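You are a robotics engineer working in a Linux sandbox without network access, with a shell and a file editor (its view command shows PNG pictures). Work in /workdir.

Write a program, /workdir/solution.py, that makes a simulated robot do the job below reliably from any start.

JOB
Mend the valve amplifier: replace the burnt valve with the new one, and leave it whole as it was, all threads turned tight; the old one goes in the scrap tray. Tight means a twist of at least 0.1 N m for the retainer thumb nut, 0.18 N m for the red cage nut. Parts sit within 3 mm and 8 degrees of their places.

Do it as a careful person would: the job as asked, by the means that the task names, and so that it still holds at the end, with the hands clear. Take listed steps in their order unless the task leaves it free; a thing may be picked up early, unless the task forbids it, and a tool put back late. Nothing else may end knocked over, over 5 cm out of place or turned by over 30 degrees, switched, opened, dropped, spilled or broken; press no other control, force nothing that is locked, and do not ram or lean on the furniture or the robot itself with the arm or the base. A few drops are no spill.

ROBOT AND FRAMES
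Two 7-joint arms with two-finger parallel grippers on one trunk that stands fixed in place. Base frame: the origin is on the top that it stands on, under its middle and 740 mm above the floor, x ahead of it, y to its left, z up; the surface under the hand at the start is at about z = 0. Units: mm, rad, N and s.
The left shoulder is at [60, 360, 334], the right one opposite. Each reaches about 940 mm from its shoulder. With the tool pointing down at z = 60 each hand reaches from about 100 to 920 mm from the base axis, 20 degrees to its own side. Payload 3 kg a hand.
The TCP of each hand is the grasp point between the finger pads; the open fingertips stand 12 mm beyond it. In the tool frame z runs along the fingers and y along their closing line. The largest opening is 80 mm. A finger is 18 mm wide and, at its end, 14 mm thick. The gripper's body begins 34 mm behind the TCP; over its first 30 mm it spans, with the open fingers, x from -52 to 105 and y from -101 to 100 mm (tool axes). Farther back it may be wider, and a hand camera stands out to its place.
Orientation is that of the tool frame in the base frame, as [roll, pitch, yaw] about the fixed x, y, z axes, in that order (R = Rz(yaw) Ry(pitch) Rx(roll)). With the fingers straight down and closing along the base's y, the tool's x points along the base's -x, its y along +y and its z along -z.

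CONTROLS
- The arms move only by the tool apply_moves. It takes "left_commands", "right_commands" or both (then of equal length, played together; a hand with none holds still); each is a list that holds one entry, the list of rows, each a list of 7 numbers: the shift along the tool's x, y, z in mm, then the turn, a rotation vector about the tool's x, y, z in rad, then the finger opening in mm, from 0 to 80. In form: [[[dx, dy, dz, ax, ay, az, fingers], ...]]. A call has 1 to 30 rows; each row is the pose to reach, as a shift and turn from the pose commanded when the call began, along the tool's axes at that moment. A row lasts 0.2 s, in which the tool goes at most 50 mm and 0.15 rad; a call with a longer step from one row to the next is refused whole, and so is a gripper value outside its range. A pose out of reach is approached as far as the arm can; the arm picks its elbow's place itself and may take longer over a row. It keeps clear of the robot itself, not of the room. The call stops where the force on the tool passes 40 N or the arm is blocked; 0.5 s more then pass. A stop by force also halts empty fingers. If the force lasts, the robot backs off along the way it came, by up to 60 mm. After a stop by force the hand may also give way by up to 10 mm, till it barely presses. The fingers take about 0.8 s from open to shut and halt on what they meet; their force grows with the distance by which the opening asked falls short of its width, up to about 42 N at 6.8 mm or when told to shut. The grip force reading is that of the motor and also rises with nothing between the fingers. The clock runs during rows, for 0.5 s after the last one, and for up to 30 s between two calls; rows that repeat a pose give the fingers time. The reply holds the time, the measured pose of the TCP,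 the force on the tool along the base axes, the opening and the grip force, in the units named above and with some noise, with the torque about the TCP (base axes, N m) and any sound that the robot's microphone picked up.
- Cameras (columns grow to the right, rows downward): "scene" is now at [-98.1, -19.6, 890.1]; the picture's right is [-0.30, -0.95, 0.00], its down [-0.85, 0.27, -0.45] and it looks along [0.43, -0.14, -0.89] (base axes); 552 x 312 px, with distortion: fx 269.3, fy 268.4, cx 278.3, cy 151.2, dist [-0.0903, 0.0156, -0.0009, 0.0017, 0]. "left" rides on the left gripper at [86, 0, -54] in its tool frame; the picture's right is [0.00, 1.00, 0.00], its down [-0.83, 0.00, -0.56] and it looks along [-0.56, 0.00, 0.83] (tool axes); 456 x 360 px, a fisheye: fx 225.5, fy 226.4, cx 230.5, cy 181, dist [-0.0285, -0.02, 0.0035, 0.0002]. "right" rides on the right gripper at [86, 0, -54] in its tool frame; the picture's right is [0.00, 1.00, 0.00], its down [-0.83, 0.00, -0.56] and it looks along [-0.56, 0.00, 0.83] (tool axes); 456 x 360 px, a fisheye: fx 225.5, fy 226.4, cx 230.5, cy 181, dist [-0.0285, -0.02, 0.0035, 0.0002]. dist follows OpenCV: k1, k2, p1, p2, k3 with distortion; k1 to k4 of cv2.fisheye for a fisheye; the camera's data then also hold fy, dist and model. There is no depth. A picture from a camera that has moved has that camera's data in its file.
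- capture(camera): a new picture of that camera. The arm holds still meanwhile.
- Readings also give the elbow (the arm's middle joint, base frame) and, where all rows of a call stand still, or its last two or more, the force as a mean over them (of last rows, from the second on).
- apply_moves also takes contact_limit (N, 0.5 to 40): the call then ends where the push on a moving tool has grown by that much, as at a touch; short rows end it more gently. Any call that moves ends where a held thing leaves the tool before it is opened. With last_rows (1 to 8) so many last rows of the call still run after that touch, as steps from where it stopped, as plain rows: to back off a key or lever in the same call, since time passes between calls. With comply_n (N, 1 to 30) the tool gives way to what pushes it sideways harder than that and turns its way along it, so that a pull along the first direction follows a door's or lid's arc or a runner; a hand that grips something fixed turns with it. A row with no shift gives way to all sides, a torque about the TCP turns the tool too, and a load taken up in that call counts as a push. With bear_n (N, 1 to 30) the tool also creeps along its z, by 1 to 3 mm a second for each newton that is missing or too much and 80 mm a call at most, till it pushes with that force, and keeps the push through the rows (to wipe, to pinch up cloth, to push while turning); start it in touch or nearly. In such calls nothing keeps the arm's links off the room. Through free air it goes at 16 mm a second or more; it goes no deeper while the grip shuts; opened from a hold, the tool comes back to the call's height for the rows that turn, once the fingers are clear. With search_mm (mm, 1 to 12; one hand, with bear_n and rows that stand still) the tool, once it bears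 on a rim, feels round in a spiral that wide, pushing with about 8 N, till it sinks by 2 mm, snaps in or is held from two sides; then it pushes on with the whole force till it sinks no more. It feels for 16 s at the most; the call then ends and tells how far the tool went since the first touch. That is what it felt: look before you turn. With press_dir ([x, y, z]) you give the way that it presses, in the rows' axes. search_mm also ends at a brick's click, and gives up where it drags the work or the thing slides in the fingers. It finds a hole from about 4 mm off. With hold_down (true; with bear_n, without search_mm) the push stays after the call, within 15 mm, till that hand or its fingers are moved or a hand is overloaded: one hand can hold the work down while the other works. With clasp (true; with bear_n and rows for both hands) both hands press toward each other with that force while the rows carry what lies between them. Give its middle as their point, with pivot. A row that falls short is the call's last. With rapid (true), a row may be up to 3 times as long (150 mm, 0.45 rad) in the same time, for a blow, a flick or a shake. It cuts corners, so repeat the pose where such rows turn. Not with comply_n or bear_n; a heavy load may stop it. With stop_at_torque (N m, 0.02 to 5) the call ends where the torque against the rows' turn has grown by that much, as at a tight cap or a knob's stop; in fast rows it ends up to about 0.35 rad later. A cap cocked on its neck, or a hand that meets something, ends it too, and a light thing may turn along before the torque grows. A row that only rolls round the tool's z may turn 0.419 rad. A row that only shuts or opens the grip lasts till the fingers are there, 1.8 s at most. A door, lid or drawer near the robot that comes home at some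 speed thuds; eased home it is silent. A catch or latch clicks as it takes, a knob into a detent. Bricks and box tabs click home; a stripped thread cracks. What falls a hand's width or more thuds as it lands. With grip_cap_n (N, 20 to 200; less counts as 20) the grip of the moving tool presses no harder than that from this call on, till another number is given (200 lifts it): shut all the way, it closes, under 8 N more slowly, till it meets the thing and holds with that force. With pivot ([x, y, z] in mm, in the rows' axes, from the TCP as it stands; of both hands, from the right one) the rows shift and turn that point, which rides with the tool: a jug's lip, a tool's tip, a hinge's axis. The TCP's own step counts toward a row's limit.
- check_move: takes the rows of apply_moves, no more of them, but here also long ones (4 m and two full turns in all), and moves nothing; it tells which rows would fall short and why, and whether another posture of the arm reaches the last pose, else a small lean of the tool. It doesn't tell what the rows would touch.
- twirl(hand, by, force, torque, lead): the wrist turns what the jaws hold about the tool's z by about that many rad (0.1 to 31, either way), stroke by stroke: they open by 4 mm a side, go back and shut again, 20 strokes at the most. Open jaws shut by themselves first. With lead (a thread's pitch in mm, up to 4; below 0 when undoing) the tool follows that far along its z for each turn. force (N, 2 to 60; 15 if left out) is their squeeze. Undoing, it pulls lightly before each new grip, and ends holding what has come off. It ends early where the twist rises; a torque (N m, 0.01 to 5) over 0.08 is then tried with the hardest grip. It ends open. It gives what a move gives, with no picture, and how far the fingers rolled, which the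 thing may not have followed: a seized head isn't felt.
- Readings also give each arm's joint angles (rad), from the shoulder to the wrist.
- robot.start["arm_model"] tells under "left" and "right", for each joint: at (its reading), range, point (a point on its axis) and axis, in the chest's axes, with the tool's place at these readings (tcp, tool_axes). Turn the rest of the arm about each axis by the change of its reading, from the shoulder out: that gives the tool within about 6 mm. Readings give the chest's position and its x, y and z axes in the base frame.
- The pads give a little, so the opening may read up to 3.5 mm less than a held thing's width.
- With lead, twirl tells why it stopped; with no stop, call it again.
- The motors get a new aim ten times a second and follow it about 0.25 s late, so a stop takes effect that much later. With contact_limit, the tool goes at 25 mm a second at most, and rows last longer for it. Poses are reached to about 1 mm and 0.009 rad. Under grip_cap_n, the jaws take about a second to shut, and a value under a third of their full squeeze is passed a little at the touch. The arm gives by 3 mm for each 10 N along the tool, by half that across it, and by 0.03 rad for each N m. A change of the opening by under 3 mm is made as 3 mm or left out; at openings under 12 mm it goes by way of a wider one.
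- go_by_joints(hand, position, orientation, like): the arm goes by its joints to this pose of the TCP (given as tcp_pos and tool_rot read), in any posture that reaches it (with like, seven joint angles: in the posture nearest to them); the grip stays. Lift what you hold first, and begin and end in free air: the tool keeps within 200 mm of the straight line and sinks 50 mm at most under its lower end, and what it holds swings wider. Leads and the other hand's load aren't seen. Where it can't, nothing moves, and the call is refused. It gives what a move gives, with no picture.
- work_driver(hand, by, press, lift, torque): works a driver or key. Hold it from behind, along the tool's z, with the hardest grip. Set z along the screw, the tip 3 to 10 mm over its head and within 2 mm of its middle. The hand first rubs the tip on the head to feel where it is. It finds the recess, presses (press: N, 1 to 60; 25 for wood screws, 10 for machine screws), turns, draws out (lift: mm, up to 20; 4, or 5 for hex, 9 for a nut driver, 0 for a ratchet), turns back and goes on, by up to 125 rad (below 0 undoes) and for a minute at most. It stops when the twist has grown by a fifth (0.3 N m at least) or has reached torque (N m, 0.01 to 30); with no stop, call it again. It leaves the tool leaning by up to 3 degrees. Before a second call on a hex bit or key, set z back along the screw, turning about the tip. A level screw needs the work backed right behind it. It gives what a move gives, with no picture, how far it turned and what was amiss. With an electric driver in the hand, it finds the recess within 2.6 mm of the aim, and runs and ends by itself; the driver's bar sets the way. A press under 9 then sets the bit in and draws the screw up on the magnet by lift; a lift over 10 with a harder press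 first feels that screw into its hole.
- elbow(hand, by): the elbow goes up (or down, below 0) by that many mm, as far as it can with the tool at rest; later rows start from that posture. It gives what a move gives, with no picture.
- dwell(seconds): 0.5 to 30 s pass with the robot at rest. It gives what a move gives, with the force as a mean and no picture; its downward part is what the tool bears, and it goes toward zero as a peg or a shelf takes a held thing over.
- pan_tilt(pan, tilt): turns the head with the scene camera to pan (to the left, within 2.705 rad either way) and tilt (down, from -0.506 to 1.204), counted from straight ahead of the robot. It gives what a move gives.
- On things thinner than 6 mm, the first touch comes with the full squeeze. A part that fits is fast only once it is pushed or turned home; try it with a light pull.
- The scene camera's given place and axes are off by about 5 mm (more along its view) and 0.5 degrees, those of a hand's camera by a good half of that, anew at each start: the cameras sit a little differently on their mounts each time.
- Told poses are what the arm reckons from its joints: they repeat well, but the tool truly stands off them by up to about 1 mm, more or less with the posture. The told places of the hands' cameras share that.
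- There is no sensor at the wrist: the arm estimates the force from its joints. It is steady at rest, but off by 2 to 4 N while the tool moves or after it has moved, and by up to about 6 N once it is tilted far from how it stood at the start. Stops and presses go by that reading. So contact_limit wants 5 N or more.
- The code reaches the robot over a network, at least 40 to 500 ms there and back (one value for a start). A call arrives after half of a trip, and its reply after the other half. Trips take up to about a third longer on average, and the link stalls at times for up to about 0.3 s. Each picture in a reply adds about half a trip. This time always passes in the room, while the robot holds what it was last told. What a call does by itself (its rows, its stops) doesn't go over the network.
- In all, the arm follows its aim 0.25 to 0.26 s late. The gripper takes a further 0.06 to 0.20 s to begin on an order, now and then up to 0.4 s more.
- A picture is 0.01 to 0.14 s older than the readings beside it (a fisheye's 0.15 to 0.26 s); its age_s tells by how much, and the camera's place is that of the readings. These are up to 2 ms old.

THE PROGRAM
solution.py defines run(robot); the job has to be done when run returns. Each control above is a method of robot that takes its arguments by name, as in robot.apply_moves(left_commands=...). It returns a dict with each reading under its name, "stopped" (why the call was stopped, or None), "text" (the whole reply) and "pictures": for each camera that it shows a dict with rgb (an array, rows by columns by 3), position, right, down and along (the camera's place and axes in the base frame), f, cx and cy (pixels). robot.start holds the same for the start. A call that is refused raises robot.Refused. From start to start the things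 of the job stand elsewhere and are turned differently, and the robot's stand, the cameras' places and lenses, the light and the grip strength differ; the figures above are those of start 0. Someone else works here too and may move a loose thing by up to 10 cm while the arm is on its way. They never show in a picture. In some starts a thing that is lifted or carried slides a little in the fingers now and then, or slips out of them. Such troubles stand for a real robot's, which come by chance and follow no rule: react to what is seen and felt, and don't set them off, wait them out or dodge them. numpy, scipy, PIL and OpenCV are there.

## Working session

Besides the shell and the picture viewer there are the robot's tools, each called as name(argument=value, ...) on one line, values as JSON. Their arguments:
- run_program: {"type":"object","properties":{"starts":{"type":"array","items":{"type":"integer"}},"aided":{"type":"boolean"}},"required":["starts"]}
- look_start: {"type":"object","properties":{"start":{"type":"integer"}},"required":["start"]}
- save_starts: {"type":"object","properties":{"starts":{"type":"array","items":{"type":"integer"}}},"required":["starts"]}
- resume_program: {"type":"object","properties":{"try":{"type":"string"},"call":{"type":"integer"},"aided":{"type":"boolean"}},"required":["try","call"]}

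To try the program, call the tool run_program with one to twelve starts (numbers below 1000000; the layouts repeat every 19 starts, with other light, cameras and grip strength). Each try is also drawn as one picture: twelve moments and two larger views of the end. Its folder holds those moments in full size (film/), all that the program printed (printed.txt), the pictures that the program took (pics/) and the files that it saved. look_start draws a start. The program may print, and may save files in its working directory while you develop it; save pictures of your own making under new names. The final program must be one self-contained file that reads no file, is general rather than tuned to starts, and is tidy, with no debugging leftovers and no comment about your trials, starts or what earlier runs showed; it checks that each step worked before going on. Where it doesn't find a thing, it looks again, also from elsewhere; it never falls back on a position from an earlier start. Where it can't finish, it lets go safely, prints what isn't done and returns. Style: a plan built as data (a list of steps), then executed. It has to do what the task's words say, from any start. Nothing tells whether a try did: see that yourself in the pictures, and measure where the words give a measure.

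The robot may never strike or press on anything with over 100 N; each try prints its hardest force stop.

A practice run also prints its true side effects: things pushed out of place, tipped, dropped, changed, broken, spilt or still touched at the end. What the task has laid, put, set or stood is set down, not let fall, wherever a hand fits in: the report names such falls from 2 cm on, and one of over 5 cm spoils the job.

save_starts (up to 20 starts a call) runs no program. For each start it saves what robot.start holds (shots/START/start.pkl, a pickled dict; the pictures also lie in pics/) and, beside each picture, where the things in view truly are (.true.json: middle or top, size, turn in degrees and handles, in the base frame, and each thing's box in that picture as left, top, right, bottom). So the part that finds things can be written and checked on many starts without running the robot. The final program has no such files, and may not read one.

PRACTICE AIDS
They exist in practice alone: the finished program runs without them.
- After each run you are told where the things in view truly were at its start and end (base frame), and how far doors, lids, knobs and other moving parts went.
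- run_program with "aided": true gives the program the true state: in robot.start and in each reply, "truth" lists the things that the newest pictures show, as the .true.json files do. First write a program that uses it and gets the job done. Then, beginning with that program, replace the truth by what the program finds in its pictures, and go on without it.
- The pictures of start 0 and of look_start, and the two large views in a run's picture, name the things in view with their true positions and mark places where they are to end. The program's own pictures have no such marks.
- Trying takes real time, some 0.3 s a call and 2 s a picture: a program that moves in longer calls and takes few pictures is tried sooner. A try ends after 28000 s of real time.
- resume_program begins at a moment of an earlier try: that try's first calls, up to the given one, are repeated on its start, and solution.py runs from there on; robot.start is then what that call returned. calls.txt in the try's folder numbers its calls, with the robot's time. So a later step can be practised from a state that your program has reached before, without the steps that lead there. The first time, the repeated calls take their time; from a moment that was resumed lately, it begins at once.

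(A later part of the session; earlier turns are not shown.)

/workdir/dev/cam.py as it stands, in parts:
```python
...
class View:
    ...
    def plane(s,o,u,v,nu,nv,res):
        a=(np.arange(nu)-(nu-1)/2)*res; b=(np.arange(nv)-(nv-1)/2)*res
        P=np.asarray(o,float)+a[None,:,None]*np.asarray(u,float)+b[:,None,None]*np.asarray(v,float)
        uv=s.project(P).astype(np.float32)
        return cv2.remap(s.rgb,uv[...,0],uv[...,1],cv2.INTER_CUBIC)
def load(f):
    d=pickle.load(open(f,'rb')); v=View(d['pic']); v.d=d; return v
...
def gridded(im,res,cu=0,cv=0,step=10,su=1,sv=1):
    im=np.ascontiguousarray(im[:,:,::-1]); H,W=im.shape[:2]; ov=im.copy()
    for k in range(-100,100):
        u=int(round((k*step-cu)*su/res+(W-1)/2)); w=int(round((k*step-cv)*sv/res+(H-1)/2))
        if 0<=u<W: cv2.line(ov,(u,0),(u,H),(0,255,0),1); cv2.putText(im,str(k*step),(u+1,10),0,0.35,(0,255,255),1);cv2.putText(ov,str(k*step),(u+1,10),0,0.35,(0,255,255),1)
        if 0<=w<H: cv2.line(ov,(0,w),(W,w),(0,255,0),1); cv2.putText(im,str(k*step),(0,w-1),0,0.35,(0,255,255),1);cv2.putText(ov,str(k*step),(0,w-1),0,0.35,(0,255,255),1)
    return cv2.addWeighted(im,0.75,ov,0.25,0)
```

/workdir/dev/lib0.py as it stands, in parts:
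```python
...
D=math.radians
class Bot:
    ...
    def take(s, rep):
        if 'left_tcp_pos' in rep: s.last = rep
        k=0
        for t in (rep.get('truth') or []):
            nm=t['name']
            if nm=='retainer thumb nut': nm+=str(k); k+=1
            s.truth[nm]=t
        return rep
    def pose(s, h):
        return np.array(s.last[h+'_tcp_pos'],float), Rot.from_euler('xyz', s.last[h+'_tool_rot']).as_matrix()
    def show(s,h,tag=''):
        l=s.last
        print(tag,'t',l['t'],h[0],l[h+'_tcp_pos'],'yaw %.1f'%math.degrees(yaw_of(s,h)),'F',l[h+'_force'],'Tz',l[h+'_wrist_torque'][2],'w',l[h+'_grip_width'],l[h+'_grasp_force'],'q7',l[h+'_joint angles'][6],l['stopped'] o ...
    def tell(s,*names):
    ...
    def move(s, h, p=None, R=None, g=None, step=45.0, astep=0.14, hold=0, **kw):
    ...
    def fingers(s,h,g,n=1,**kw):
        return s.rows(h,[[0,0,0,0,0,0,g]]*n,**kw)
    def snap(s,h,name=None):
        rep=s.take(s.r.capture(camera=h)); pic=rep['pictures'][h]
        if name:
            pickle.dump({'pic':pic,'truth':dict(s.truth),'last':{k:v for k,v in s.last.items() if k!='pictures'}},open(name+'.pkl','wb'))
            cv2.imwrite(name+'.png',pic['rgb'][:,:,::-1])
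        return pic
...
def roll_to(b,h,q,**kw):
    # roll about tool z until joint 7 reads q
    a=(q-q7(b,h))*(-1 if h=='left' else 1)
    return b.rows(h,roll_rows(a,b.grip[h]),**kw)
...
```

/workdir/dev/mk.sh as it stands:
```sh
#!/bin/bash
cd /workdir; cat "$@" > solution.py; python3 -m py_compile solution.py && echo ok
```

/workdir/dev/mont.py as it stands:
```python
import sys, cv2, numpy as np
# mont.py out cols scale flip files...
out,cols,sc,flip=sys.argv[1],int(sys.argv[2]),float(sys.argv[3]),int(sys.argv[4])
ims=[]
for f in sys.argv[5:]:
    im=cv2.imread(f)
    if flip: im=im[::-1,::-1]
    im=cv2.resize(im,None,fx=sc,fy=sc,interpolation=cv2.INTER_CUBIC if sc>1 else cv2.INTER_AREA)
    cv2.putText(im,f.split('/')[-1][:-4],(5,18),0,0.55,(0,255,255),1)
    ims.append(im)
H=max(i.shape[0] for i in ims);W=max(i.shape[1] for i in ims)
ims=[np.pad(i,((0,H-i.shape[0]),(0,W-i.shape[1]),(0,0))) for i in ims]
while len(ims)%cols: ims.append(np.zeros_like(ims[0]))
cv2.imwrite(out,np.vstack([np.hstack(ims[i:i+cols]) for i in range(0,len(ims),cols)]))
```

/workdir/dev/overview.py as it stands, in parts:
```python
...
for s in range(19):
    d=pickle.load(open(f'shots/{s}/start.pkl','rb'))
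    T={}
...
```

View /workdir/dev/m1.png

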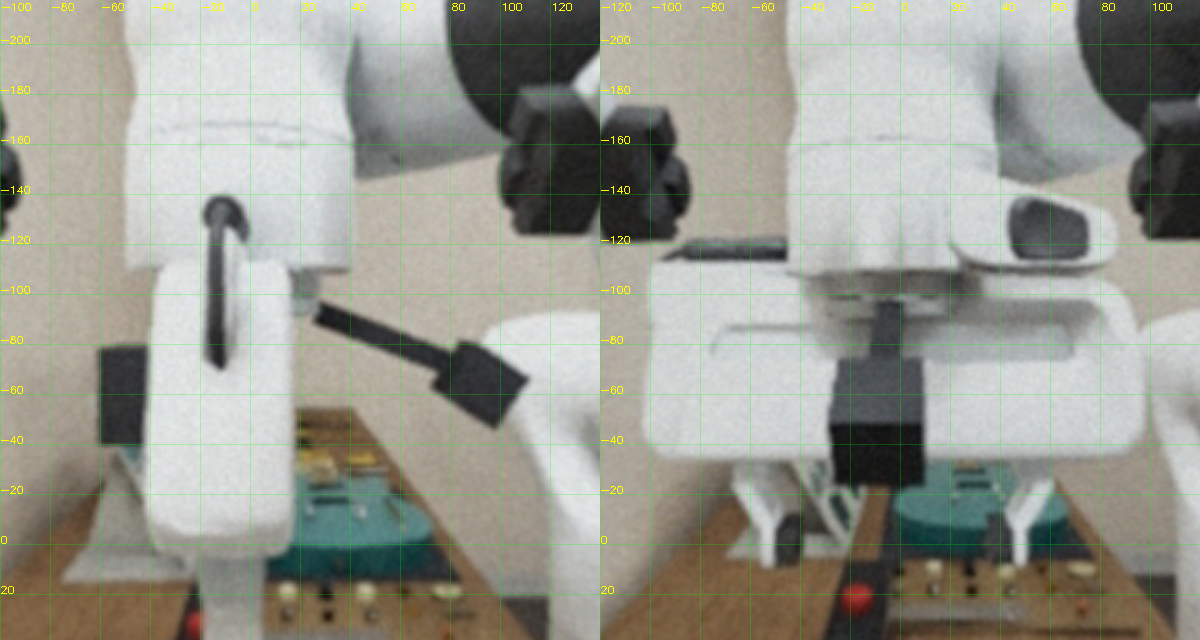

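resume_program(try="007_start0", call=113, aided=true)

```text
start 0: the program ran to its end; ended at 334 s after 71 calls; force stops 1, the hardest at 40 N; side effects: none; picture: runs/008_start0/film.png
truly, at the start (base frame, mm): valve cage middle [304.0, -88.0, 107.0], turned -90.0 degrees; new valve middle [383.0, -320.0, 15.0], turned -158.0 degrees; red cage nut middle [304.0, -88.0, 170.0], turned -90.0 degrees; burnt valve middle [304.0, -153.0, 96.0], turned -90.0 degrees; scrap top [283.0, 161.0, 4.0], turned -114.0 degrees; leaflet middle [599.0, -154.0, 133.0], turned -87.0 degrees; valve amplifier middle [349.0, -90.0, 87.0], turned -90.0 degrees; red bar magnet middle [421.0, -433.0, 13.0], turned -90.0 degrees; valve holding block middle [316.0, -295.0, 11.0], turned -90.0 degrees; brass base plate middle [348.0, -485.0, 31.0], turned -90.0 degrees
truly, at the end (base frame, mm): valve retainer middle [304.0, -153.0, 139.0], turned -90.0 degrees; valve cage middle [400.0, 407.0, 55.0], turned -90.0 degrees; new valve middle [383.0, -320.0, 15.0], turned -158.0 degrees; retainer thumb nut middle [304.0, -184.0, 147.0], turned 56.0 degrees; burnt valve middle [304.0, -153.0, 96.0], turned -90.0 degrees; scrap top [283.0, 161.0, 4.0], turned -114.0 degrees; valve amplifier middle [348.0, -90.0, 87.0], turned -90.0 degrees; valve amplifier tone knob middle [253.0, -85.0, 32.0], turned to 0.0 degrees (shut 0.0, open 300.0); valve holding block middle [316.0, -295.0, 11.0], turned -90.0 degrees; valve amplifier volume knob middle [253.0, -28.0, 32.0], turned to 0.0 degrees (shut 0.0, open 300.0); leaflet middle [599.0, -154.0, 133.0], turned -87.0 degrees; red bar magnet middle [421.0, -433.0, 13.0], turned -90.0 degrees; pickup cover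 middle [248.0, -485.0, 25.0], turned -90.0 degrees; brass base plate middle [348.0, -485.0, 31.0], turned -90.0 degrees; cover board middle [331.0, -485.0, 8.0], turned -90.0 degrees; scrap tray middle [283.0, 161.0, 15.0], turned -114.0 degrees
truly, parts that move: valve amplifier tone knob turns from 0 (shut) to 300 (open) degrees: 0 at the start, 0 to 0 on the way, 0 at the end; valve amplifier volume knob turns from 0 (shut) to 300 (open) degrees: 0 at the start, 0 to 0 on the way, 0 at the end
2.1 q7 1.496  {'stops so far': '1, the hardest at 40 N'}
back t 291.1 l [303.0, -185.4, 159.5] yaw 133.2 F [0.5, 1.2, 0.9] Tz 0.11 w 25.5 0.1 q7 -2.983  {'stops so far': '1, the hardest at 40 N'}
3 rt 235
   TRUE retainer thumb nut0 [304.0, -122.0, 142.0] -90.0 0
   TRUE retainer thumb nut1 [304.0, -184.0, 145.0] -57.0 0
shut t 296.4 l [304.2, -184.0, 160.2] yaw 133.8 F [0.6, -0.6, 1.1] Tz 0.02 w 16.4 41.9 q7 -3.021  {'stops so far': '1, the hardest at 40 N'}
turned t 299.7 l [303.4, -184.5, 160.7] yaw 52.9 F [-0.1, 4.3, 0.7] Tz -0.04 w 16.1 42.0 q7 1.473  {'stops so far': '1, the hardest at 40 N'}
pull t 301.1 l [303.4, -184.5, 160.7] yaw 52.7 F [1.6, -0.6, -4.7] Tz -0.05 w 16.1 42.2 q7 1.47  {'stops so far': '1, the hardest at 40 N'}
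back t 306.7 l [303.7, -184.2, 159.9] yaw 133.2 F [0.2, 2.1, 0.2] Tz 0.06 w 26.2 0.2 q7 -3.011  {'stops so far': '1, the hardest at 40 N'}
0 rt 262
   TRUE retainer thumb nut0 [304.0, -122.0, 142.0] -90.0 0
   TRUE retainer thumb nut1 [304.0, -184.0, 146.0] -140.0 0
shut t 308.4 l [304.2, -184.2, 160.0] yaw 133.6 F [0.5, 1.8, 0.0] Tz 0.03 w 16.8 41.7 q7 -3.005  {'stops so far': '1, the hardest at 40 N'}
turned t 311.6 l [303.7, -184.3, 160.7] yaw 52.0 F [-1.2, 2.5, 0.5] Tz 0.04 w 16.8 41.9 q7 1.461  {'stops so far': '1, the hardest at 40 N'}
pull t 313.1 l [303.7, -184.3, 160.7] yaw 51.9 F [-0.5, 1.4, -5.6] Tz 0.05 w 16.8 42.1 q7 1.459  {'stops so far': '1, the hardest at 40 N'}
back t 318.6 l [303.7, -184.5, 159.7] yaw 132.7 F [0.7, 2.3, 1.1] Tz 0.06 w 26.6 0.0 q7 -3.007  {'stops so far': '1, the hardest at 40 N'}
2 rt 291
   TRUE retainer thumb nut0 [304.0, -122.0, 142.0] -90.0 0
   TRUE retainer thumb nut1 [304.0, -184.0, 146.0] 137.0 0
shut t 322.6 l [304.0, -184.0, 160.9] yaw 133.3 F [2.2, 2.8, -1.1] Tz 0.04 w 16.8 41.8 q7 -3.009  {'stops so far': '1, the hardest at 40 N'}
turned t 325.8 l [303.4, -184.2, 161.4] yaw 51.9 F [0.2, 2.2, 1.7] Tz 0.02 w 16.8 41.7 q7 1.452  {'stops so far': '1, the hardest at 40 N'}
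pull t 327.2 l [303.4, -184.2, 161.4] yaw 51.8 F [0.8, 1.2, -4.5] Tz 0.06 w 16.8 41.7 q7 1.45  {'stops so far': '1, the hardest at 40 N'}
back t 332.7 l [304.1, -184.0, 161.1] yaw 133.3 F [-0.3, 1.2, 0.6] Tz 0.03 w 26.6 0.0 q7 -3.0  {'stops so far': '1, the hardest at 40 N'}
0 rt 318
   TRUE retainer thumb nut0 [304.0, -122.0, 142.0] -90.0 0
   TRUE retainer thumb nut1 [304.0, -184.0, 147.0] 56.0 0
   TRUE retainer thumb nut0 [304.0, -122.0, 142.0] -90.0 0
   TRUE retainer thumb nut1 [304.0, -184.0, 147.0] 56.0 0
```

```bash
cd /workdir; cut -c1-170 runs/008_start0/printed.txt | sed "s/{'stops.*//"
```

```text
 t 229.3 l [304.6, -184.5, 169.9] yaw 131.3 F [-1.1, 2.1, -0.9] Tz 0.14 w 27.3 0.0 q7 -2.99  
 t 235.3 l [304.1, -184.1, 157.3] yaw 131.5 F [-0.7, 3.2, 2.0] Tz 0.18 w 27.3 0.0 q7 -3.065  
shut t 236.6 l [304.1, -184.1, 157.5] yaw 131.5 F [-0.6, 3.2, 2.1] Tz 0.18 w 16.8 41.9 q7 -3.065  
turned t 239.8 l [303.4, -184.2, 158.1] yaw 53.3 F [-1.3, 1.3, 1.1] Tz -0.01 w 16.8 42.5 q7 1.475  
back t 244.2 l [304.0, -184.2, 157.8] yaw 133.3 F [0.0, 2.8, 0.5] Tz 0.01 w 26.6 0.0 q7 -3.002  
3 rt 126
   TRUE retainer thumb nut0 [304.0, -122.0, 142.0] -90.0 0
   TRUE retainer thumb nut1 [304.0, -184.0, 143.0] -168.0 0
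shut t 249.1 l [303.9, -183.9, 157.8] yaw 133.8 F [-0.2, 1.0, 0.7] Tz 0.03 w 16.1 42.1 q7 -3.016  
turned t 252.3 l [303.6, -184.2, 158.2] yaw 52.8 F [-1.9, 4.2, -1.1] Tz -0.06 w 15.7 42.5 q7 1.473  
back t 257.1 l [304.5, -184.3, 158.1] yaw 132.8 F [-0.3, 3.7, 0.2] Tz 0.07 w 25.9 0.0 q7 -3.0  
4 rt 157
   TRUE retainer thumb nut0 [304.0, -122.0, 142.0] -90.0 0
   TRUE retainer thumb nut1 [304.0, -184.0, 144.0] 115.0 0
shut t 264.2 l [304.1, -184.3, 159.9] yaw 133.0 F [2.3, 2.5, -0.5] Tz 0.09 w 15.7 41.8 q7 -3.056  
turned t 267.5 l [303.6, -184.5, 160.5] yaw 54.2 F [-1.2, 4.7, 2.7] Tz 0.05 w 15.7 41.7 q7 1.491  
pull t 268.9 l [303.5, -184.5, 160.5] yaw 54.2 F [-2.3, 3.5, -5.6] Tz 0.03 w 15.7 41.3 q7 1.489  
back t 274.8 l [304.7, -184.6, 159.3] yaw 133.8 F [1.0, 2.6, 0.4] Tz 0.07 w 25.5 0.1 q7 -2.99  
4 rt 196
   TRUE retainer thumb nut0 [304.0, -122.0, 142.0] -90.0 0
   TRUE retainer thumb nut1 [304.0, -184.0, 144.0] 32.0 0
shut t 280.8 l [303.9, -183.7, 158.9] yaw 134.4 F [1.7, 3.9, 0.3] Tz 0.09 w 16.1 42.1 q7 -3.032  
turned t 284.0 l [303.9, -183.8, 159.8] yaw 54.2 F [2.9, 5.2, 1.4] Tz 0.04 w 15.7 41.9 q7 1.496  
pull t 285.4 l [304.0, -183.8, 159.8] yaw 54.2 F [4.7, 3.0, -5.6] Tz 0.04 w 15.7 42.1 q7 1.496  
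back t 291.1 l [303.0, -185.4, 159.5] yaw 133.2 F [0.5, 1.2, 0.9] Tz 0.11 w 25.5 0.1 q7 -2.983  
3 rt 235
   TRUE retainer thumb nut0 [304.0, -122.0, 142.0] -90.0 0
   TRUE retainer thumb nut1 [304.0, -184.0, 145.0] -57.0 0
shut t 296.4 l [304.2, -184.0, 160.2] yaw 133.8 F [0.6, -0.6, 1.1] Tz 0.02 w 16.4 41.9 q7 -3.021  
turned t 299.7 l [303.4, -184.5, 160.7] yaw 52.9 F [-0.1, 4.3, 0.7] Tz -0.04 w 16.1 42.0 q7 1.473  
pull t 301.1 l [303.4, -184.5, 160.7] yaw 52.7 F [1.6, -0.6, -4.7] Tz -0.05 w 16.1 42.2 q7 1.47  
back t 306.7 l [303.7, -184.2, 159.9] yaw 133.2 F [0.2, 2.1, 0.2] Tz 0.06 w 26.2 0.2 q7 -3.011  
0 rt 262
   TRUE retainer thumb nut0 [304.0, -122.0, 142.0] -90.0 0
   TRUE retainer thumb nut1 [304.0, -184.0, 146.0] -140.0 0
shut t 308.4 l [304.2, -184.2, 160.0] yaw 133.6 F [0.5, 1.8, 0.0] Tz 0.03 w 16.8 41.7 q7 -3.005  
turned t 311.6 l [303.7, -184.3, 160.7] yaw 52.0 F [-1.2, 2.5, 0.5] Tz 0.04 w 16.8 41.9 q7 1.461  
pull t 313.1 l [303.7, -184.3, 160.7] yaw 51.9 F [-0.5, 1.4, -5.6] Tz 0.05 w 16.8 42.1 q7 1.459  
back t 318.6 l [303.7, -184.5, 159.7] yaw 132.7 F [0.7, 2.3, 1.1] Tz 0.06 w 26.6 0.0 q7 -3.007  
2 rt 291
   TRUE retainer thumb nut0 [304.0, -122.0, 142.0] -90.0 0
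   TRUE retainer thumb nut1 [304.0, -184.0, 146.0] 137.0 0
shut t 322.6 l [304.0, -184.0, 160.9] yaw 133.3 F [2.2, 2.8, -1.1] Tz 0.04 w 16.8 41.8 q7 -3.009  
turned t 325.8 l [303.4, -184.2, 161.4] yaw 51.9 F [0.2, 2.2, 1.7] Tz 0.02 w 16.8 41.7 q7 1.452  
pull t 327.2 l [303.4, -184.2, 161.4] yaw 51.8 F [0.8, 1.2, -4.5] Tz 0.06 w 16.8 41.7 q7 1.45  
back t 332.7 l [304.1, -184.0, 161.1] yaw 133.3 F [-0.3, 1.2, 0.6] Tz 0.03 w 26.6 0.0 q7 -3.0  
0 rt 318
   TRUE retainer thumb nut0 [304.0, -122.0, 142.0] -90.0 0
   TRUE retainer thumb nut1 [304.0, -184.0, 147.0] 56.0 0
   TRUE retainer thumb nut0 [304.0, -122.0, 142.0] -90.0 0
   TRUE retainer thumb nut1 [304.0, -184.0, 147.0] 56.0 0
```

```bash
cd /workdir; cat > dev/kin.py <<'E'
import pickle, numpy as np, math
from scipy.spatial.transform import Rotation as Rot
from scipy.optimize import least_squares
AM=pickle.load(open('/workdir/shots/0/start.pkl','rb'))['arm_model']
def fk(h,q):
    m=AM[h]; R=np.eye(3); t=np.zeros(3); pts=[]
    for i in range(7):
        a=np.array(m['axis'][i]); a=a/np.linalg.norm(a); p=np.array(m['point'][i])
        pts.append(R@p+t+[0,0,333.9])
        Ri=Rot.from_rotvec(a*(q[i]-m['at'][i])).as_matrix()
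        t=t+R@(p-Ri@p); R=R@Ri
    return R@np.array(m['tcp'])+t+[0,0,333.9], R@np.array(m['tool_axes']).T, pts
def ik(h,p,R,q0,w=0.002):
    rg=np.array(AM[h]['range']); q0=np.clip(q0,rg[:,0]+.01,rg[:,1]-.01)
    def f(q):
        a,b,_=fk(h,q); return np.r_[(a-p)/300,Rot.from_matrix(R.T@b).as_rotvec(),w*(q-q0)]
    r=least_squares(f,q0,bounds=(rg[:,0],rg[:,1])); return r.x, np.linalg.norm(r.fun[:6])
def rz(a): return Rot.from_rotvec([0,0,a]).as_matrix()
def ry(a): return Rot.from_rotvec([0,a,0]).as_matrix()
def rx(a): return Rot.from_rotvec([a,0,0]).as_matrix()
DOWN = np.diag([-1.0, 1.0, -1.0]); D=math.radians
def down(yaw=0.0,pitch=0.0): return rz(yaw)@ry(pitch)@DOWN
def guess(h,p,yaw):
    s=1 if h=='left' else -1
    az=math.atan2(p[1]-360*s,p[0]-60)
    return np.array([-s*az,0,0,2.3,0,0.8,s*(yaw-az)])
E
cat > dev/t1.py <<'E'
import sys; sys.path.insert(0,'dev')
from kin import *
np.set_printoptions(precision=2,suppress=True)
print(fk('left',[0.75, 0.138, 0.319, 2.354, -0.079, 0.656, 1.129])[0], fk('right',[0.422, -0.607, 0.48, 2.756, 0.323, 0.97, 0.639])[0])
for p in ([304,-153],[254,-103],[304,-103],[254,47],[254,-153]):
    for z in (122,250):
        P=np.array([*p,z]); q,e=ik('right',P,down(D(45)),guess('right',P,D(45))); print('R',P,q,round(e,4))
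for p in ([383,-320,18],[414,-234,18],[440,-380,18],[187,-248,18],[143,58,18],[152,-58,18],[383,-320,150],[232,230,20],[265,389,20],[227,199,20],[296,155,20]):
    P=np.array(p); q,e=ik('left',P,down(D(-90)),guess('left',P,D(-90))); print('L',P,q,round(e,4))
# V handover
H=np.array([370,0,340.])
a=np.array([0,-1,1])/2**.5  # valve axis base->top, toward right hand
zl=np.array([0,-1,-1])/2**.5; xl=-a; Rl=np.array([xl,np.cross(zl,xl),zl]).T
q,e=ik('left',H,Rl,guess('left',H,D(-90))); print('L hand',q,e,fk('left',q)[2][3])
for yw in (-45,0,45,90,135,180,225):
    Rr=rx(D(45))@down(D(yw)); P=H+27*a
    q,e=ik('right',P,Rr,guess('right',P,D(yw))); print('R hand',yw,Rr[:,2],q,round(e,4),fk('right',q)[2][3])
for az in (-90,-70,-110):
    zl=np.array([math.cos(D(az)),math.sin(D(az)),0]); xl=np.array([0,0,-1.]); Rl=np.array([xl,np.cross(zl,xl),zl]).T
    for H in ([370,-30,340.],[380,-100,340.],[400,-150,330.]):
        q,e=ik('left',np.array(H),Rl,guess('left',H,D(-90))); print('L horiz',az,H,q,round(e,4),fk('left',q)[2][3])
E
python3 dev/t1.py
```

```text
[304.95 -88.46 175.76] [278.82 -88.59 272.71]
R [ 304 -153  122] [ 0.7  -0.19  0.    2.98 -0.    0.36 -0.08] 0.0
R [ 304 -153  250] [ 0.7  -0.62  0.    2.88 -0.    0.88 -0.08] 0.0
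R [ 254 -103  122] [ 0.92 -0.19  0.    2.97 -0.    0.36  0.14] 0.0
R [ 254 -103  250] [ 0.92 -0.61  0.    2.88 -0.    0.87  0.14] 0.0
R [ 304 -103  122] [ 0.81 -0.1   0.    2.87 -0.    0.37  0.03] 0.0
R [ 304 -103  250] [ 0.81 -0.49  0.    2.79 -0.    0.84  0.03] 0.0
R [254  47 122] [ 1.13  0.12  0.    2.57 -0.    0.45  0.34] 0.0
R [254  47 250] [ 1.13 -0.17  0.    2.5  -0.    0.82  0.34] 0.0
R [ 254 -153  122] [ 0.1  -0.43  0.98  3.04  0.81  0.49 -0.5 ] 0.0001
R [ 254 -153  250] [ 0.82 -0.78  0.    2.98 -0.    0.94  0.03] 0.0
L [ 383 -320   18] [ 1.13  1.08 -0.    1.19  0.    0.87 -0.44] 0.0
L [ 414 -234   18] [ 1.03  0.88 -0.    1.57  0.    0.68 -0.54] 0.0
L [ 440 -380   18] [ 1.1   1.47 -0.    0.47  0.    1.16 -0.48] 0.0915
L [ 187 -248   18] [ 1.37  0.72 -0.    1.9   0.    0.52 -0.21] 0.0
L [143  58  18] [ 1.3   0.29 -0.    2.92 -0.   -0.07 -0.27] 0.0
L [152 -58  18] [ 1.35  0.4   0.    2.58 -0.    0.15 -0.22] 0.0
L [ 383 -320  150] [ 1.13  0.85 -0.    1.25  0.    1.04 -0.44] 0.0
L [232 230  20] [-0.21  0.31  0.42  2.91 -1.98  0.14  0.61] 0.0001
L [265 389  20] [-1.06  0.31  0.46  2.93 -2.02  0.15 -0.15] 0.0001
L [227 199  20] [ 0.04  0.31  0.32  2.88 -1.89  0.1   0.67] 0.0001
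L [296 155  20] [ 0.72  0.28 -0.    2.93 -0.   -0.06 -0.86] 0.0
L hand [ 1.18 -0.43 -0.37  2.64  0.91  0.48 -1.52] 1.8086548370568886e-05 [ 64.06 428.46 653.25]
R hand -45 [ 0.    0.71 -0.71] [ 1.18 -0.52 -0.42  2.67  0.76  0.51  0.95] 0.0 [  55.72 -458.41  645.32]
R hand 0 [ 0.    0.71 -0.71] [ 1.18 -0.52 -0.42  2.67  0.76  0.51  0.16] 0.0 [  55.73 -458.42  645.32]
R hand 45 [ 0.    0.71 -0.71] [ 1.18 -0.52 -0.42  2.67  0.76  0.51 -0.62] 0.0 [  55.73 -458.43  645.32]
R hand 90 [ 0.    0.71 -0.71] [ 1.18 -0.52 -0.42  2.67  0.76  0.51 -1.41] 0.0 [  55.73 -458.44  645.32]
R hand 135 [ 0.    0.71 -0.71] [ 1.18 -0.52 -0.42  2.67  0.76  0.51 -2.2 ] 0.0 [  55.73 -458.44  645.32]
R hand 180 [ 0.    0.71 -0.71] [ 1.18 -0.52 -0.42  2.67  0.76  0.51 -2.98] 0.0 [  55.73 -458.43  645.32]
R hand 225 [ 0.    0.71 -0.71] [ 1.34 -0.58 -0.58  2.69  0.59  0.45 -3.65] 0.0 [  78.42 -481.71  636.45]
L horiz -90 [370, -30, 340.0] [ 0.78 -0.22 -0.17  2.67  2.06  1.17 -2.57] 0.0 [ 78.02 361.49 660.03]
L horiz -90 [380, -100, 340.0] [ 0.86 -0.07 -0.11  2.5   2.18  1.11 -2.59] 0.0 [106.76 319.73 654.65]
L horiz -90 [400, -150, 330.0] [ 0.89  0.08 -0.09  2.34  2.23  1.09 -2.6 ] 0.0 [134.21 280.28 641.83]
L horiz -70 [370, -30, 340.0] [ 0.65 -0.32  0.13  2.75  2.58  0.96 -2.75] 0.0 [ 37.59 363.89 659.73]
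L horiz -70 [380, -100, 340.0] [ 0.81 -0.14  0.07  2.55  2.7   0.9  -2.85] 0.0 [ 82.62 327.61 658.13]
L horiz -70 [400, -150, 330.0] [ 0.97  0.03 -0.06  2.39  2.74  0.89 -2.88] 0.0 [114.94 287.58 647.63]
L horiz -110 [370, -30, 340.0] [ 0.73 -0.05 -0.24  2.51  1.68  1.47 -2.46] 0.0 [120.25 331.9  653.69]
L horiz -110 [380, -100, 340.0] [ 0.76  0.07 -0.13  2.36  1.79  1.4  -2.45] 0.0 [142.48 296.71 643.54]
L horiz -110 [400, -150, 330.0] [ 0.72  0.2  -0.03  2.2   1.83  1.35 -2.44] 0.0 [170.63 266.16 626.54]
```

```bash
cd /workdir; cat > dev/t1.py <<'E'
import sys; sys.path.insert(0,'dev')
from cam import *
ims=[]
for s in (2,13,3,16,14,1):
    d=pickle.load(open(f'shots/{s}/start.pkl','rb')); v=View(d['pictures']['scene'])
    im=v.plane([330,150,0],[0,-1,0],[-1,0,0],600,380,2.5)
    im=gridded(im,2.5,150,330,step=100,su=-1,sv=-1)
    cv2.putText(im,str(s),(560,370),0,0.8,(0,0,255),2); ims.append(im)
cv2.imwrite('dev/m1.png',np.vstack([np.hstack(ims[i:i+2]) for i in (0,2,4)]))
E
python3 dev/t1.py
```

```text
(no output)
```

View /workdir/dev/m1.png

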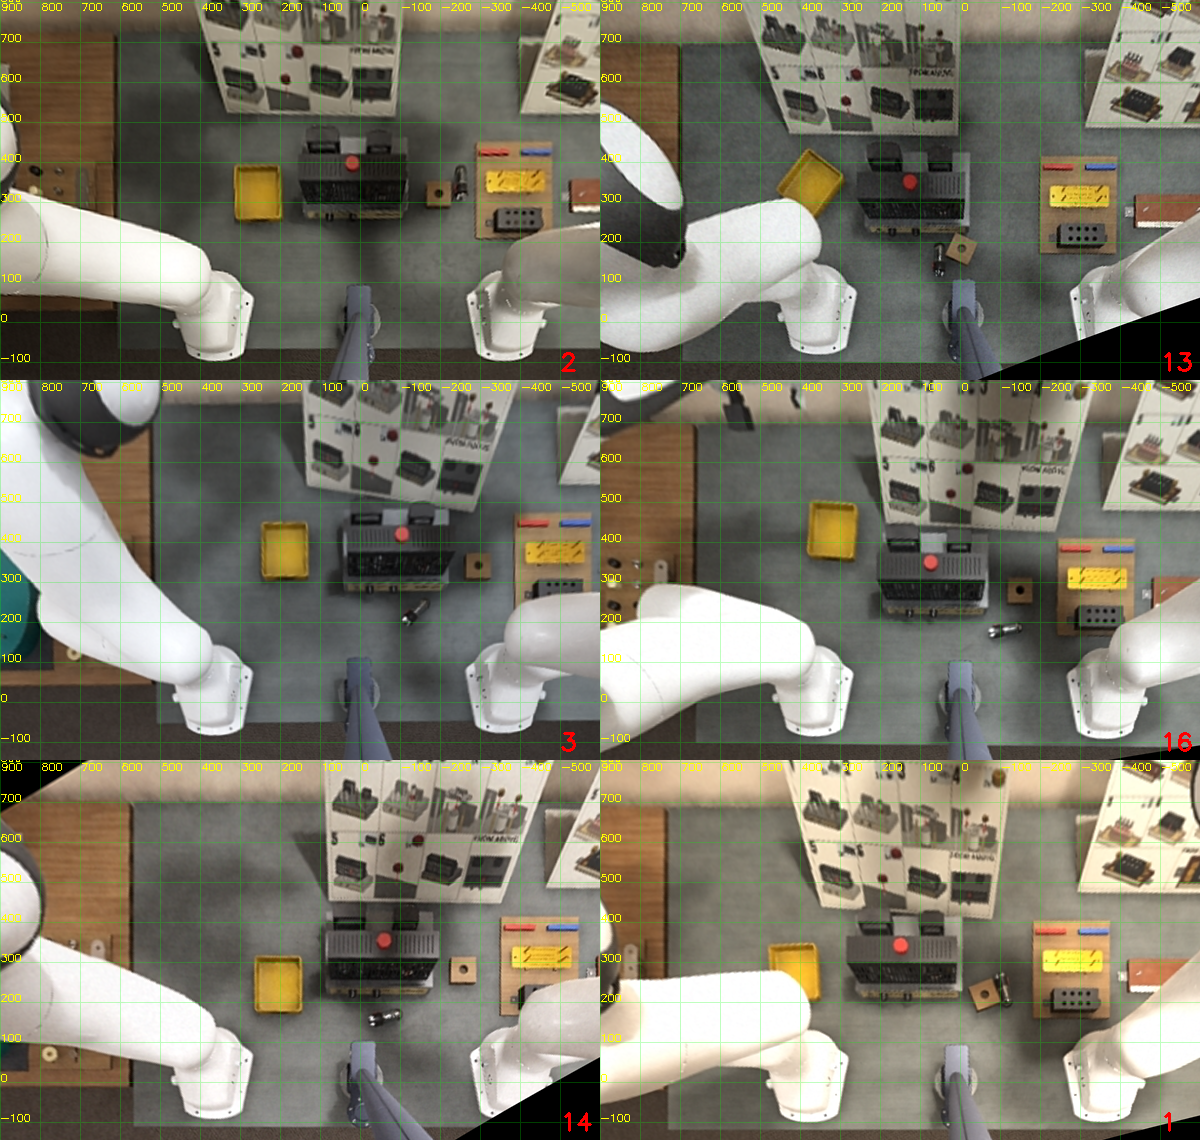

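```bash
cd /workdir; cat > dev/e7.py <<'E'
def run(robot):
    b=Bot(robot); h='left'
    b.move('right',[400,-450,400],down())
    b.move(h,[304,-88,300],down(D(-90)))
    p0,R0=b.pose(h)
    def sh(tag):
        p,R=b.pose(h); print(tag,b.last['t'],np.round(R0.T@(p-p0),1),np.round(Rot.from_matrix(R0.T@R).as_rotvec()*1000),b.last[h+'_force'],b.last[h+'_wrist_torque'])
    for i in range(2): b.rows(h,[[0,0,0,0,0,0,80]]*2); sh('zero')
    b.take(robot.dwell(seconds=2)); sh('dwell')
    for i in range(5): b.rows(h,[[0.3,0,0,0,0,0,80]]); sh('+x.3')
    for i in range(5): b.rows(h,[[-0.3,0,0,0,0,0,80]]); sh('-x.3')
    for i in range(4): b.rows(h,[[0,0.3,0,0,0,0,80]]); sh('+y.3')
    for i in range(4): b.rows(h,[[0,-0.3,0,0,0,0,80]]); sh('-y.3')
    for i in range(4): b.rows(h,[[0,0,2,0,0,0,80]]); sh('+z2')
    for i in range(4): b.rows(h,[[0,0,-2,0,0,0,80]]); sh('-z2')
    for i in range(3): b.rows(h,[[0,0,-10,0,0,0,80],[0,0,-5,0,0,0,80],[0,0,0,0,0,0,80]]); sh('updown')
    for i in range(3): b.rows(h,[[0,0,0,0,0,0.4,80],[0,0,0,0,0,0.8,80],[0,0,0,0,0,0.4,80],[0,0,0,0,0,0,80]]); sh('roll')
    for rows,kw in (([[0,0,0.1,0,0,0.4,80],[0,0,0.2,0,0,0.8,80]],{}),([[0,0,0,0,0,-0.8,80]],{'rapid':True}),([[0,0,0,0,0,0.4,60],[0,0,0,0,0,0.8,40]],{})):
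        try: b.rows(h,rows,**kw); sh('ok')
        except robot.Refused as e: print('refused',e)
    Rl=np.array([[0,0,-1.],[1,0,0],[0,-1,0]]).T; Rr=np.array([[0,0,-1.],[-1,0,0],[0,1,0]]).T
    print(np.linalg.det(Rl),np.linalg.det(Rr))
    b.move(h,[410,120,400],down(D(-90)),g=40)
    for hh,R,p,like in (('right',Rr,[410,0,380],[0.7,-0.2,-0.15,2.6,2.06,1.15,-2.57]),('left',Rl,[410,90,405],[0.7,-0.2,-0.15,2.6,2.06,1.15,-2.57])):
        if hh=='right': b.move('left',[410,250,400])
        t=b.last['t']
        b.take(robot.go_by_joints(hand=hh,position=p,orientation=list(Rot.from_matrix(R).as_euler('xyz')),like=like)); b.show(hh); print(b.last['t']-t,b.last[hh+'_joint angles'],b.last[hh+'_tool_rot'])
    b.fingers('right',45)
    b.move(h,[410,0,405],Rl,step=20); b.show(h); print(b.last['left_joint angles']); b.snap('left','hl'); b.snap('right','hr')
    b.move(h,[410,150,405],Rl); b.show(h)
    b.move(h,[410,150,520],down(D(-90))); b.show(h); print(b.last['left_joint angles'])
    b.move(h,[410,0,520]); b.move(h,[410,0,417],step=20); b.show(h); b.snap('left','hl2'); b.snap('right','hr2')
    roll_to(b,h,1.6); b.show(h); roll_to(b,h,-3.2); b.show(h)
E
dev/mk.sh dev/lib0.py dev/e7.py
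```

```text
ok
```

run_program(starts=[0])

```text
start 0: the program ran to its end; ended at 81 s after 56 calls; force stops 0; side effects: none; picture: runs/009_start0/film.png
truly, at the start (base frame, mm): valve cage middle [304.0, -88.0, 107.0], turned -90.0 degrees; new valve middle [383.0, -320.0, 15.0], turned -158.0 degrees; red cage nut middle [304.0, -88.0, 170.0], turned -90.0 degrees; burnt valve middle [304.0, -153.0, 96.0], turned -90.0 degrees; scrap top [283.0, 161.0, 4.0], turned -114.0 degrees; leaflet middle [599.0, -154.0, 133.0], turned -87.0 degrees; valve amplifier middle [349.0, -90.0, 87.0], turned -90.0 degrees; red bar magnet middle [421.0, -433.0, 13.0], turned -90.0 degrees; valve holding block middle [316.0, -295.0, 11.0], turned -90.0 degrees; brass base plate middle [348.0, -485.0, 31.0], turned -90.0 degrees
truly, at the end (base frame, mm): valve cage middle [304.0, -88.0, 107.0], turned -90.0 degrees; new valve middle [383.0, -320.0, 15.0], turned -158.0 degrees; red cage nut middle [304.0, -88.0, 170.0], turned -90.0 degrees; scrap top [283.0, 161.0, 4.0], turned -114.0 degrees; valve amplifier middle [349.0, -90.0, 87.0], turned -90.0 degrees; leaflet middle [599.0, -154.0, 133.0], turned -87.0 degrees; valve amplifier volume knob middle [253.0, -28.0, 32.0], turned to 0.0 degrees (shut 0.0, open 300.0); valve amplifier tone knob middle [253.0, -85.0, 32.0], turned to 0.0 degrees (shut 0.0, open 300.0); scrap tray middle [283.0, 161.0, 15.0], turned -114.0 degrees
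truly, parts that move: valve amplifier tone knob turns from 0 (shut) to 300 (open) degrees: 0 at the start, 0 to 0 on the way, 0 at the end; valve amplifier volume knob turns from 0 (shut) to 300 (open) degrees: 0 at the start, 0 to 0 on the way, 0 at the end
 2. -1. -3.] [1.0, 2.4, 0.4] [-0.03, 0.05, 0.03]
+z2 29.5 [-0.1 -0.   1.1] [ 2. -1. -3.] [0.7, 2.9, 0.4] [-0.11, 0.1, 0.17]
+z2 30.5 [-0.1  0.2  3.5] [ 2. -1. -3.] [0.5, 2.4, 1.3] [-0.08, 0.1, 0.14]
+z2 31.8 [0.  0.3 5.5] [ 2. -1. -3.] [-0.6, 1.0, 1.1] [0.08, -0.16, 0.12]
+z2 32.8 [0.  0.2 7.6] [ 2. -1. -3.] [-0.3, 0.5, 0.6] [0.13, -0.11, 0.21]
-z2 33.8 [-0.1 -0.   5.2] [ 2. -1. -3.] [-0.6, 1.9, 1.1] [0.05, -0.14, 0.07]
-z2 34.9 [-0.1  0.1  3.6] [ 2. -1. -3.] [-0.5, 2.6, 0.8] [-0.09, -0.07, -0.02]
-z2 35.9 [-0.1  0.3  1.4] [ 2. -1. -3.] [0.3, 1.7, 0.1] [0.02, 0.01, -0.1]
-z2 36.9 [-0.2  0.3 -0.5] [ 2. -1. -3.] [0.3, 2.4, 0.9] [-0.13, -0.03, -0.12]
updown 38.3 [-0.1  0.2 -0.9] [ 2. -1. -3.] [0.1, 0.3, 2.4] [0.12, 0.03, 0.19]
updown 39.7 [-0.   0.1 -0.5] [ 2. -1. -3.] [-0.3, 1.8, 1.0] [-0.07, 0.07, 0.2]
updown 41.1 [-0.   0.  -0.4] [ 2. -1. -3.] [0.7, 1.7, 0.4] [0.04, 0.16, 0.08]
roll 42.7 [-0.   0.1 -0.5] [ 2. -1. -5.] [-0.8, 1.9, 0.6] [0.01, -0.03, 0.05]
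roll 44.4 [ 0.1  0.3 -0.5] [ 2. -2. -8.] [-0.9, 3.6, 1.2] [-0.2, -0.04, 0.11]
roll 46.0 [-0.1  0.  -0.8] [ 3.  2. -5.] [0.6, 1.4, 0.8] [0.03, -0.01, 0.05]
ok 47.2 [-0.4  0.1 -0.7] [  6.   1. 807.] [-0.8, 2.9, 0.1] [-0.04, -0.06, -0.01]
refused row 1 steps farther than a row can; nothing moved
ok 48.8 [-0.4  0.3 -0.8] [   6.   -2. 1606.] [-0.1, 2.1, -1.4] [0.04, -0.04, 0.0]
1.0 1.0
<frozen runpy>:88: UserWarning: Gimbal lock detected. Setting third angle to zero since it is not possible to uniquely determine all angles.
 t 57.6 r [409.7, -0.2, 379.8] yaw 12.3 F [2.1, -2.5, -1.2] Tz 0.05 w 80.1 0.0 q7 -2.429  
4.0 [0.634, -0.258, -0.143, 2.613, 1.915, 1.203, -2.429] [-1.355, 1.571, 0.215]
 t 61.0 l [410.2, 90.2, 404.6] yaw 76.9 F [-0.8, 0.9, -2.4] Tz -0.57 w 40.2 0.1 q7 -2.314  
3.3999999999999986 [0.332, -0.412, -0.105, 2.707, 1.702, 1.367, -2.314] [2.909, 1.571, 1.342]
 t 64.2 l [409.4, -0.2, 404.8] yaw -107.9 F [0.4, 2.6, -1.0] Tz -0.53 w 40.2 0.0 q7 -2.354  
[0.443, -0.304, 0.042, 2.601, 1.913, 1.229, -2.354]
 t 66.8 l [409.9, 150.6, 406.1] yaw -96.0 F [0.2, -0.3, -0.2] Tz -0.52 w 40.2 0.0 q7 -2.29  
 t 70.2 l [411.1, 150.1, 520.0] yaw -90.5 F [-0.5, 0.8, 0.2] Tz -0.03 w 40.2 0.0 q7 -1.236  
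[-0.024, -0.513, 0.415, 2.047, 0.202, 1.567, -1.236]
 t 74.0 l [410.4, 1.2, 416.7] yaw -90.3 F [-0.6, 2.1, 0.9] Tz 0.1 w 40.2 0.1 q7 -0.918  
 t 77.2 l [410.5, 0.7, 417.3] yaw 54.6 F [1.4, 0.9, 0.1] Tz 0.01 w 40.2 0.1 q7 1.456  
 t 80.4 l [410.5, 0.7, 417.0] yaw 146.8 F [0.1, 2.5, 0.0] Tz 0.15 w 40.2 0.1 q7 -3.002
```

```bash
cd /workdir; cut -c1-250 runs/009_start0/printed.txt | head -42
```

```text
zero 5.8 [-0.6 -0.2 -0.1] [ 2. -1. -3.] [1.1, 2.6, 0.8] [0.03, 0.18, 0.0]
zero 7.0 [-0.6 -0.1 -0.1] [ 2. -1. -3.] [1.1, 2.7, 0.6] [0.01, 0.19, 0.0]
dwell 9.8 [-0.6 -0.1 -0.1] [ 2. -1. -3.] [1.3, 2.3, 0.8] [0.05, 0.19, 0.0]
+x.3 10.9 [-0.6 -0.1 -0.1] [ 2. -1. -3.] [1.4, 2.7, 0.8] [0.01, 0.19, 0.0]
+x.3 11.9 [ 0.2  0.1 -0. ] [ 2. -1. -3.] [1.2, 1.7, 0.0] [0.13, 0.06, 0.0]
+x.3 13.0 [ 0.1  0.1 -0.1] [ 2. -1. -3.] [1.2, 1.7, -0.3] [0.12, 0.05, -0.01]
+x.3 14.0 [ 0.1  0.1 -0.1] [ 2. -1. -3.] [1.2, 1.9, -0.1] [0.12, 0.05, 0.0]
+x.3 15.0 [ 1.2  0.6 -0.9] [ 2. -1. -3.] [0.8, 1.0, 0.2] [0.24, -0.07, -0.03]
-x.3 16.0 [ 0.9  0.5 -0.7] [ 2. -1. -3.] [0.2, 0.8, 0.2] [0.24, -0.1, 0.0]
-x.3 17.1 [ 0.9  0.4 -0.7] [ 2. -1. -3.] [0.4, 0.6, 0.3] [0.27, -0.09, 0.0]
-x.3 18.1 [-0.2  0.1 -0.7] [ 2. -1. -3.] [0.5, 1.7, -0.1] [0.15, 0.03, -0.02]
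-x.3 19.1 [-0.1  0.  -0.7] [ 2. -1. -3.] [0.6, 1.8, 0.0] [0.13, 0.03, -0.02]
-x.3 20.2 [-0.1  0.1 -0.6] [ 2. -1. -3.] [0.6, 1.9, -0.1] [0.12, 0.03, -0.01]
+y.3 21.2 [-0.1  0.1 -0.7] [ 2. -1. -3.] [0.6, 1.7, -0.1] [0.14, 0.04, -0.01]
+y.3 22.2 [-0.4  1.  -0.6] [ 2. -1. -3.] [0.8, 2.1, -0.3] [-0.01, 0.04, -0.03]
+y.3 23.2 [-0.3  0.9 -0.5] [ 2. -1. -3.] [0.8, 2.2, 0.0] [-0.02, 0.04, -0.03]
+y.3 24.2 [-0.3  0.9 -0.5] [ 2. -1. -3.] [0.8, 2.1, -0.4] [-0.01, 0.03, -0.04]
-y.3 25.3 [-0.3  0.9 -0.5] [ 2. -1. -3.] [0.9, 2.0, -0.4] [0.01, 0.04, -0.02]
-y.3 26.3 [-0.3  0.9 -0.5] [ 2. -1. -3.] [0.8, 1.9, -0.2] [0.0, 0.03, -0.03]
-y.3 27.4 [-0.3  0.9 -0.5] [ 2. -1. -3.] [0.9, 2.3, -0.3] [-0.04, 0.03, -0.05]
-y.3 28.4 [ 0.1  0.  -0.4] [ 2. -1. -3.] [1.0, 2.4, 0.4] [-0.03, 0.05, 0.03]
+z2 29.5 [-0.1 -0.   1.1] [ 2. -1. -3.] [0.7, 2.9, 0.4] [-0.11, 0.1, 0.17]
+z2 30.5 [-0.1  0.2  3.5] [ 2. -1. -3.] [0.5, 2.4, 1.3] [-0.08, 0.1, 0.14]
+z2 31.8 [0.  0.3 5.5] [ 2. -1. -3.] [-0.6, 1.0, 1.1] [0.08, -0.16, 0.12]
+z2 32.8 [0.  0.2 7.6] [ 2. -1. -3.] [-0.3, 0.5, 0.6] [0.13, -0.11, 0.21]
-z2 33.8 [-0.1 -0.   5.2] [ 2. -1. -3.] [-0.6, 1.9, 1.1] [0.05, -0.14, 0.07]
-z2 34.9 [-0.1  0.1  3.6] [ 2. -1. -3.] [-0.5, 2.6, 0.8] [-0.09, -0.07, -0.02]
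-z2 35.9 [-0.1  0.3  1.4] [ 2. -1. -3.] [0.3, 1.7, 0.1] [0.02, 0.01, -0.1]
-z2 36.9 [-0.2  0.3 -0.5] [ 2. -1. -3.] [0.3, 2.4, 0.9] [-0.13, -0.03, -0.12]
updown 38.3 [-0.1  0.2 -0.9] [ 2. -1. -3.] [0.1, 0.3, 2.4] [0.12, 0.03, 0.19]
updown 39.7 [-0.   0.1 -0.5] [ 2. -1. -3.] [-0.3, 1.8, 1.0] [-0.07, 0.07, 0.2]
updown 41.1 [-0.   0.  -0.4] [ 2. -1. -3.] [0.7, 1.7, 0.4] [0.04, 0.16, 0.08]
roll 42.7 [-0.   0.1 -0.5] [ 2. -1. -5.] [-0.8, 1.9, 0.6] [0.01, -0.03, 0.05]
roll 44.4 [ 0.1  0.3 -0.5] [ 2. -2. -8.] [-0.9, 3.6, 1.2] [-0.2, -0.04, 0.11]
roll 46.0 [-0.1  0.  -0.8] [ 3.  2. -5.] [0.6, 1.4, 0.8] [0.03, -0.01, 0.05]
ok 47.2 [-0.4  0.1 -0.7] [  6.   1. 807.] [-0.8, 2.9, 0.1] [-0.04, -0.06, -0.01]
refused row 1 steps farther than a row can; nothing moved
ok 48.8 [-0.4  0.3 -0.8] [   6.   -2. 1606.] [-0.1, 2.1, -1.4] [0.04, -0.04, 0.0]
1.0 1.0
<frozen runpy>:88: UserWarning: Gimbal lock detected. Setting third angle to zero since it is not possible to uniquely determine all angles.
 t 57.6 r [409.7, -0.2, 379.8] yaw 12.3 F [2.1, -2.5, -1.2] Tz 0.05 w 80.1 0.0 q7 -2.429  
4.0 [0.634, -0.258, -0.143, 2.613, 1.915, 1.203, -2.429] [-1.355, 1.571, 0.215]
```

```bash
cd /workdir; R=runs/009_start0; python3 dev/mont.py dev/m1.png 4 0.9 0 $R/hl.png $R/hr.png $R/hl2.png $R/hr2.png
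```

```text
(no output)
```

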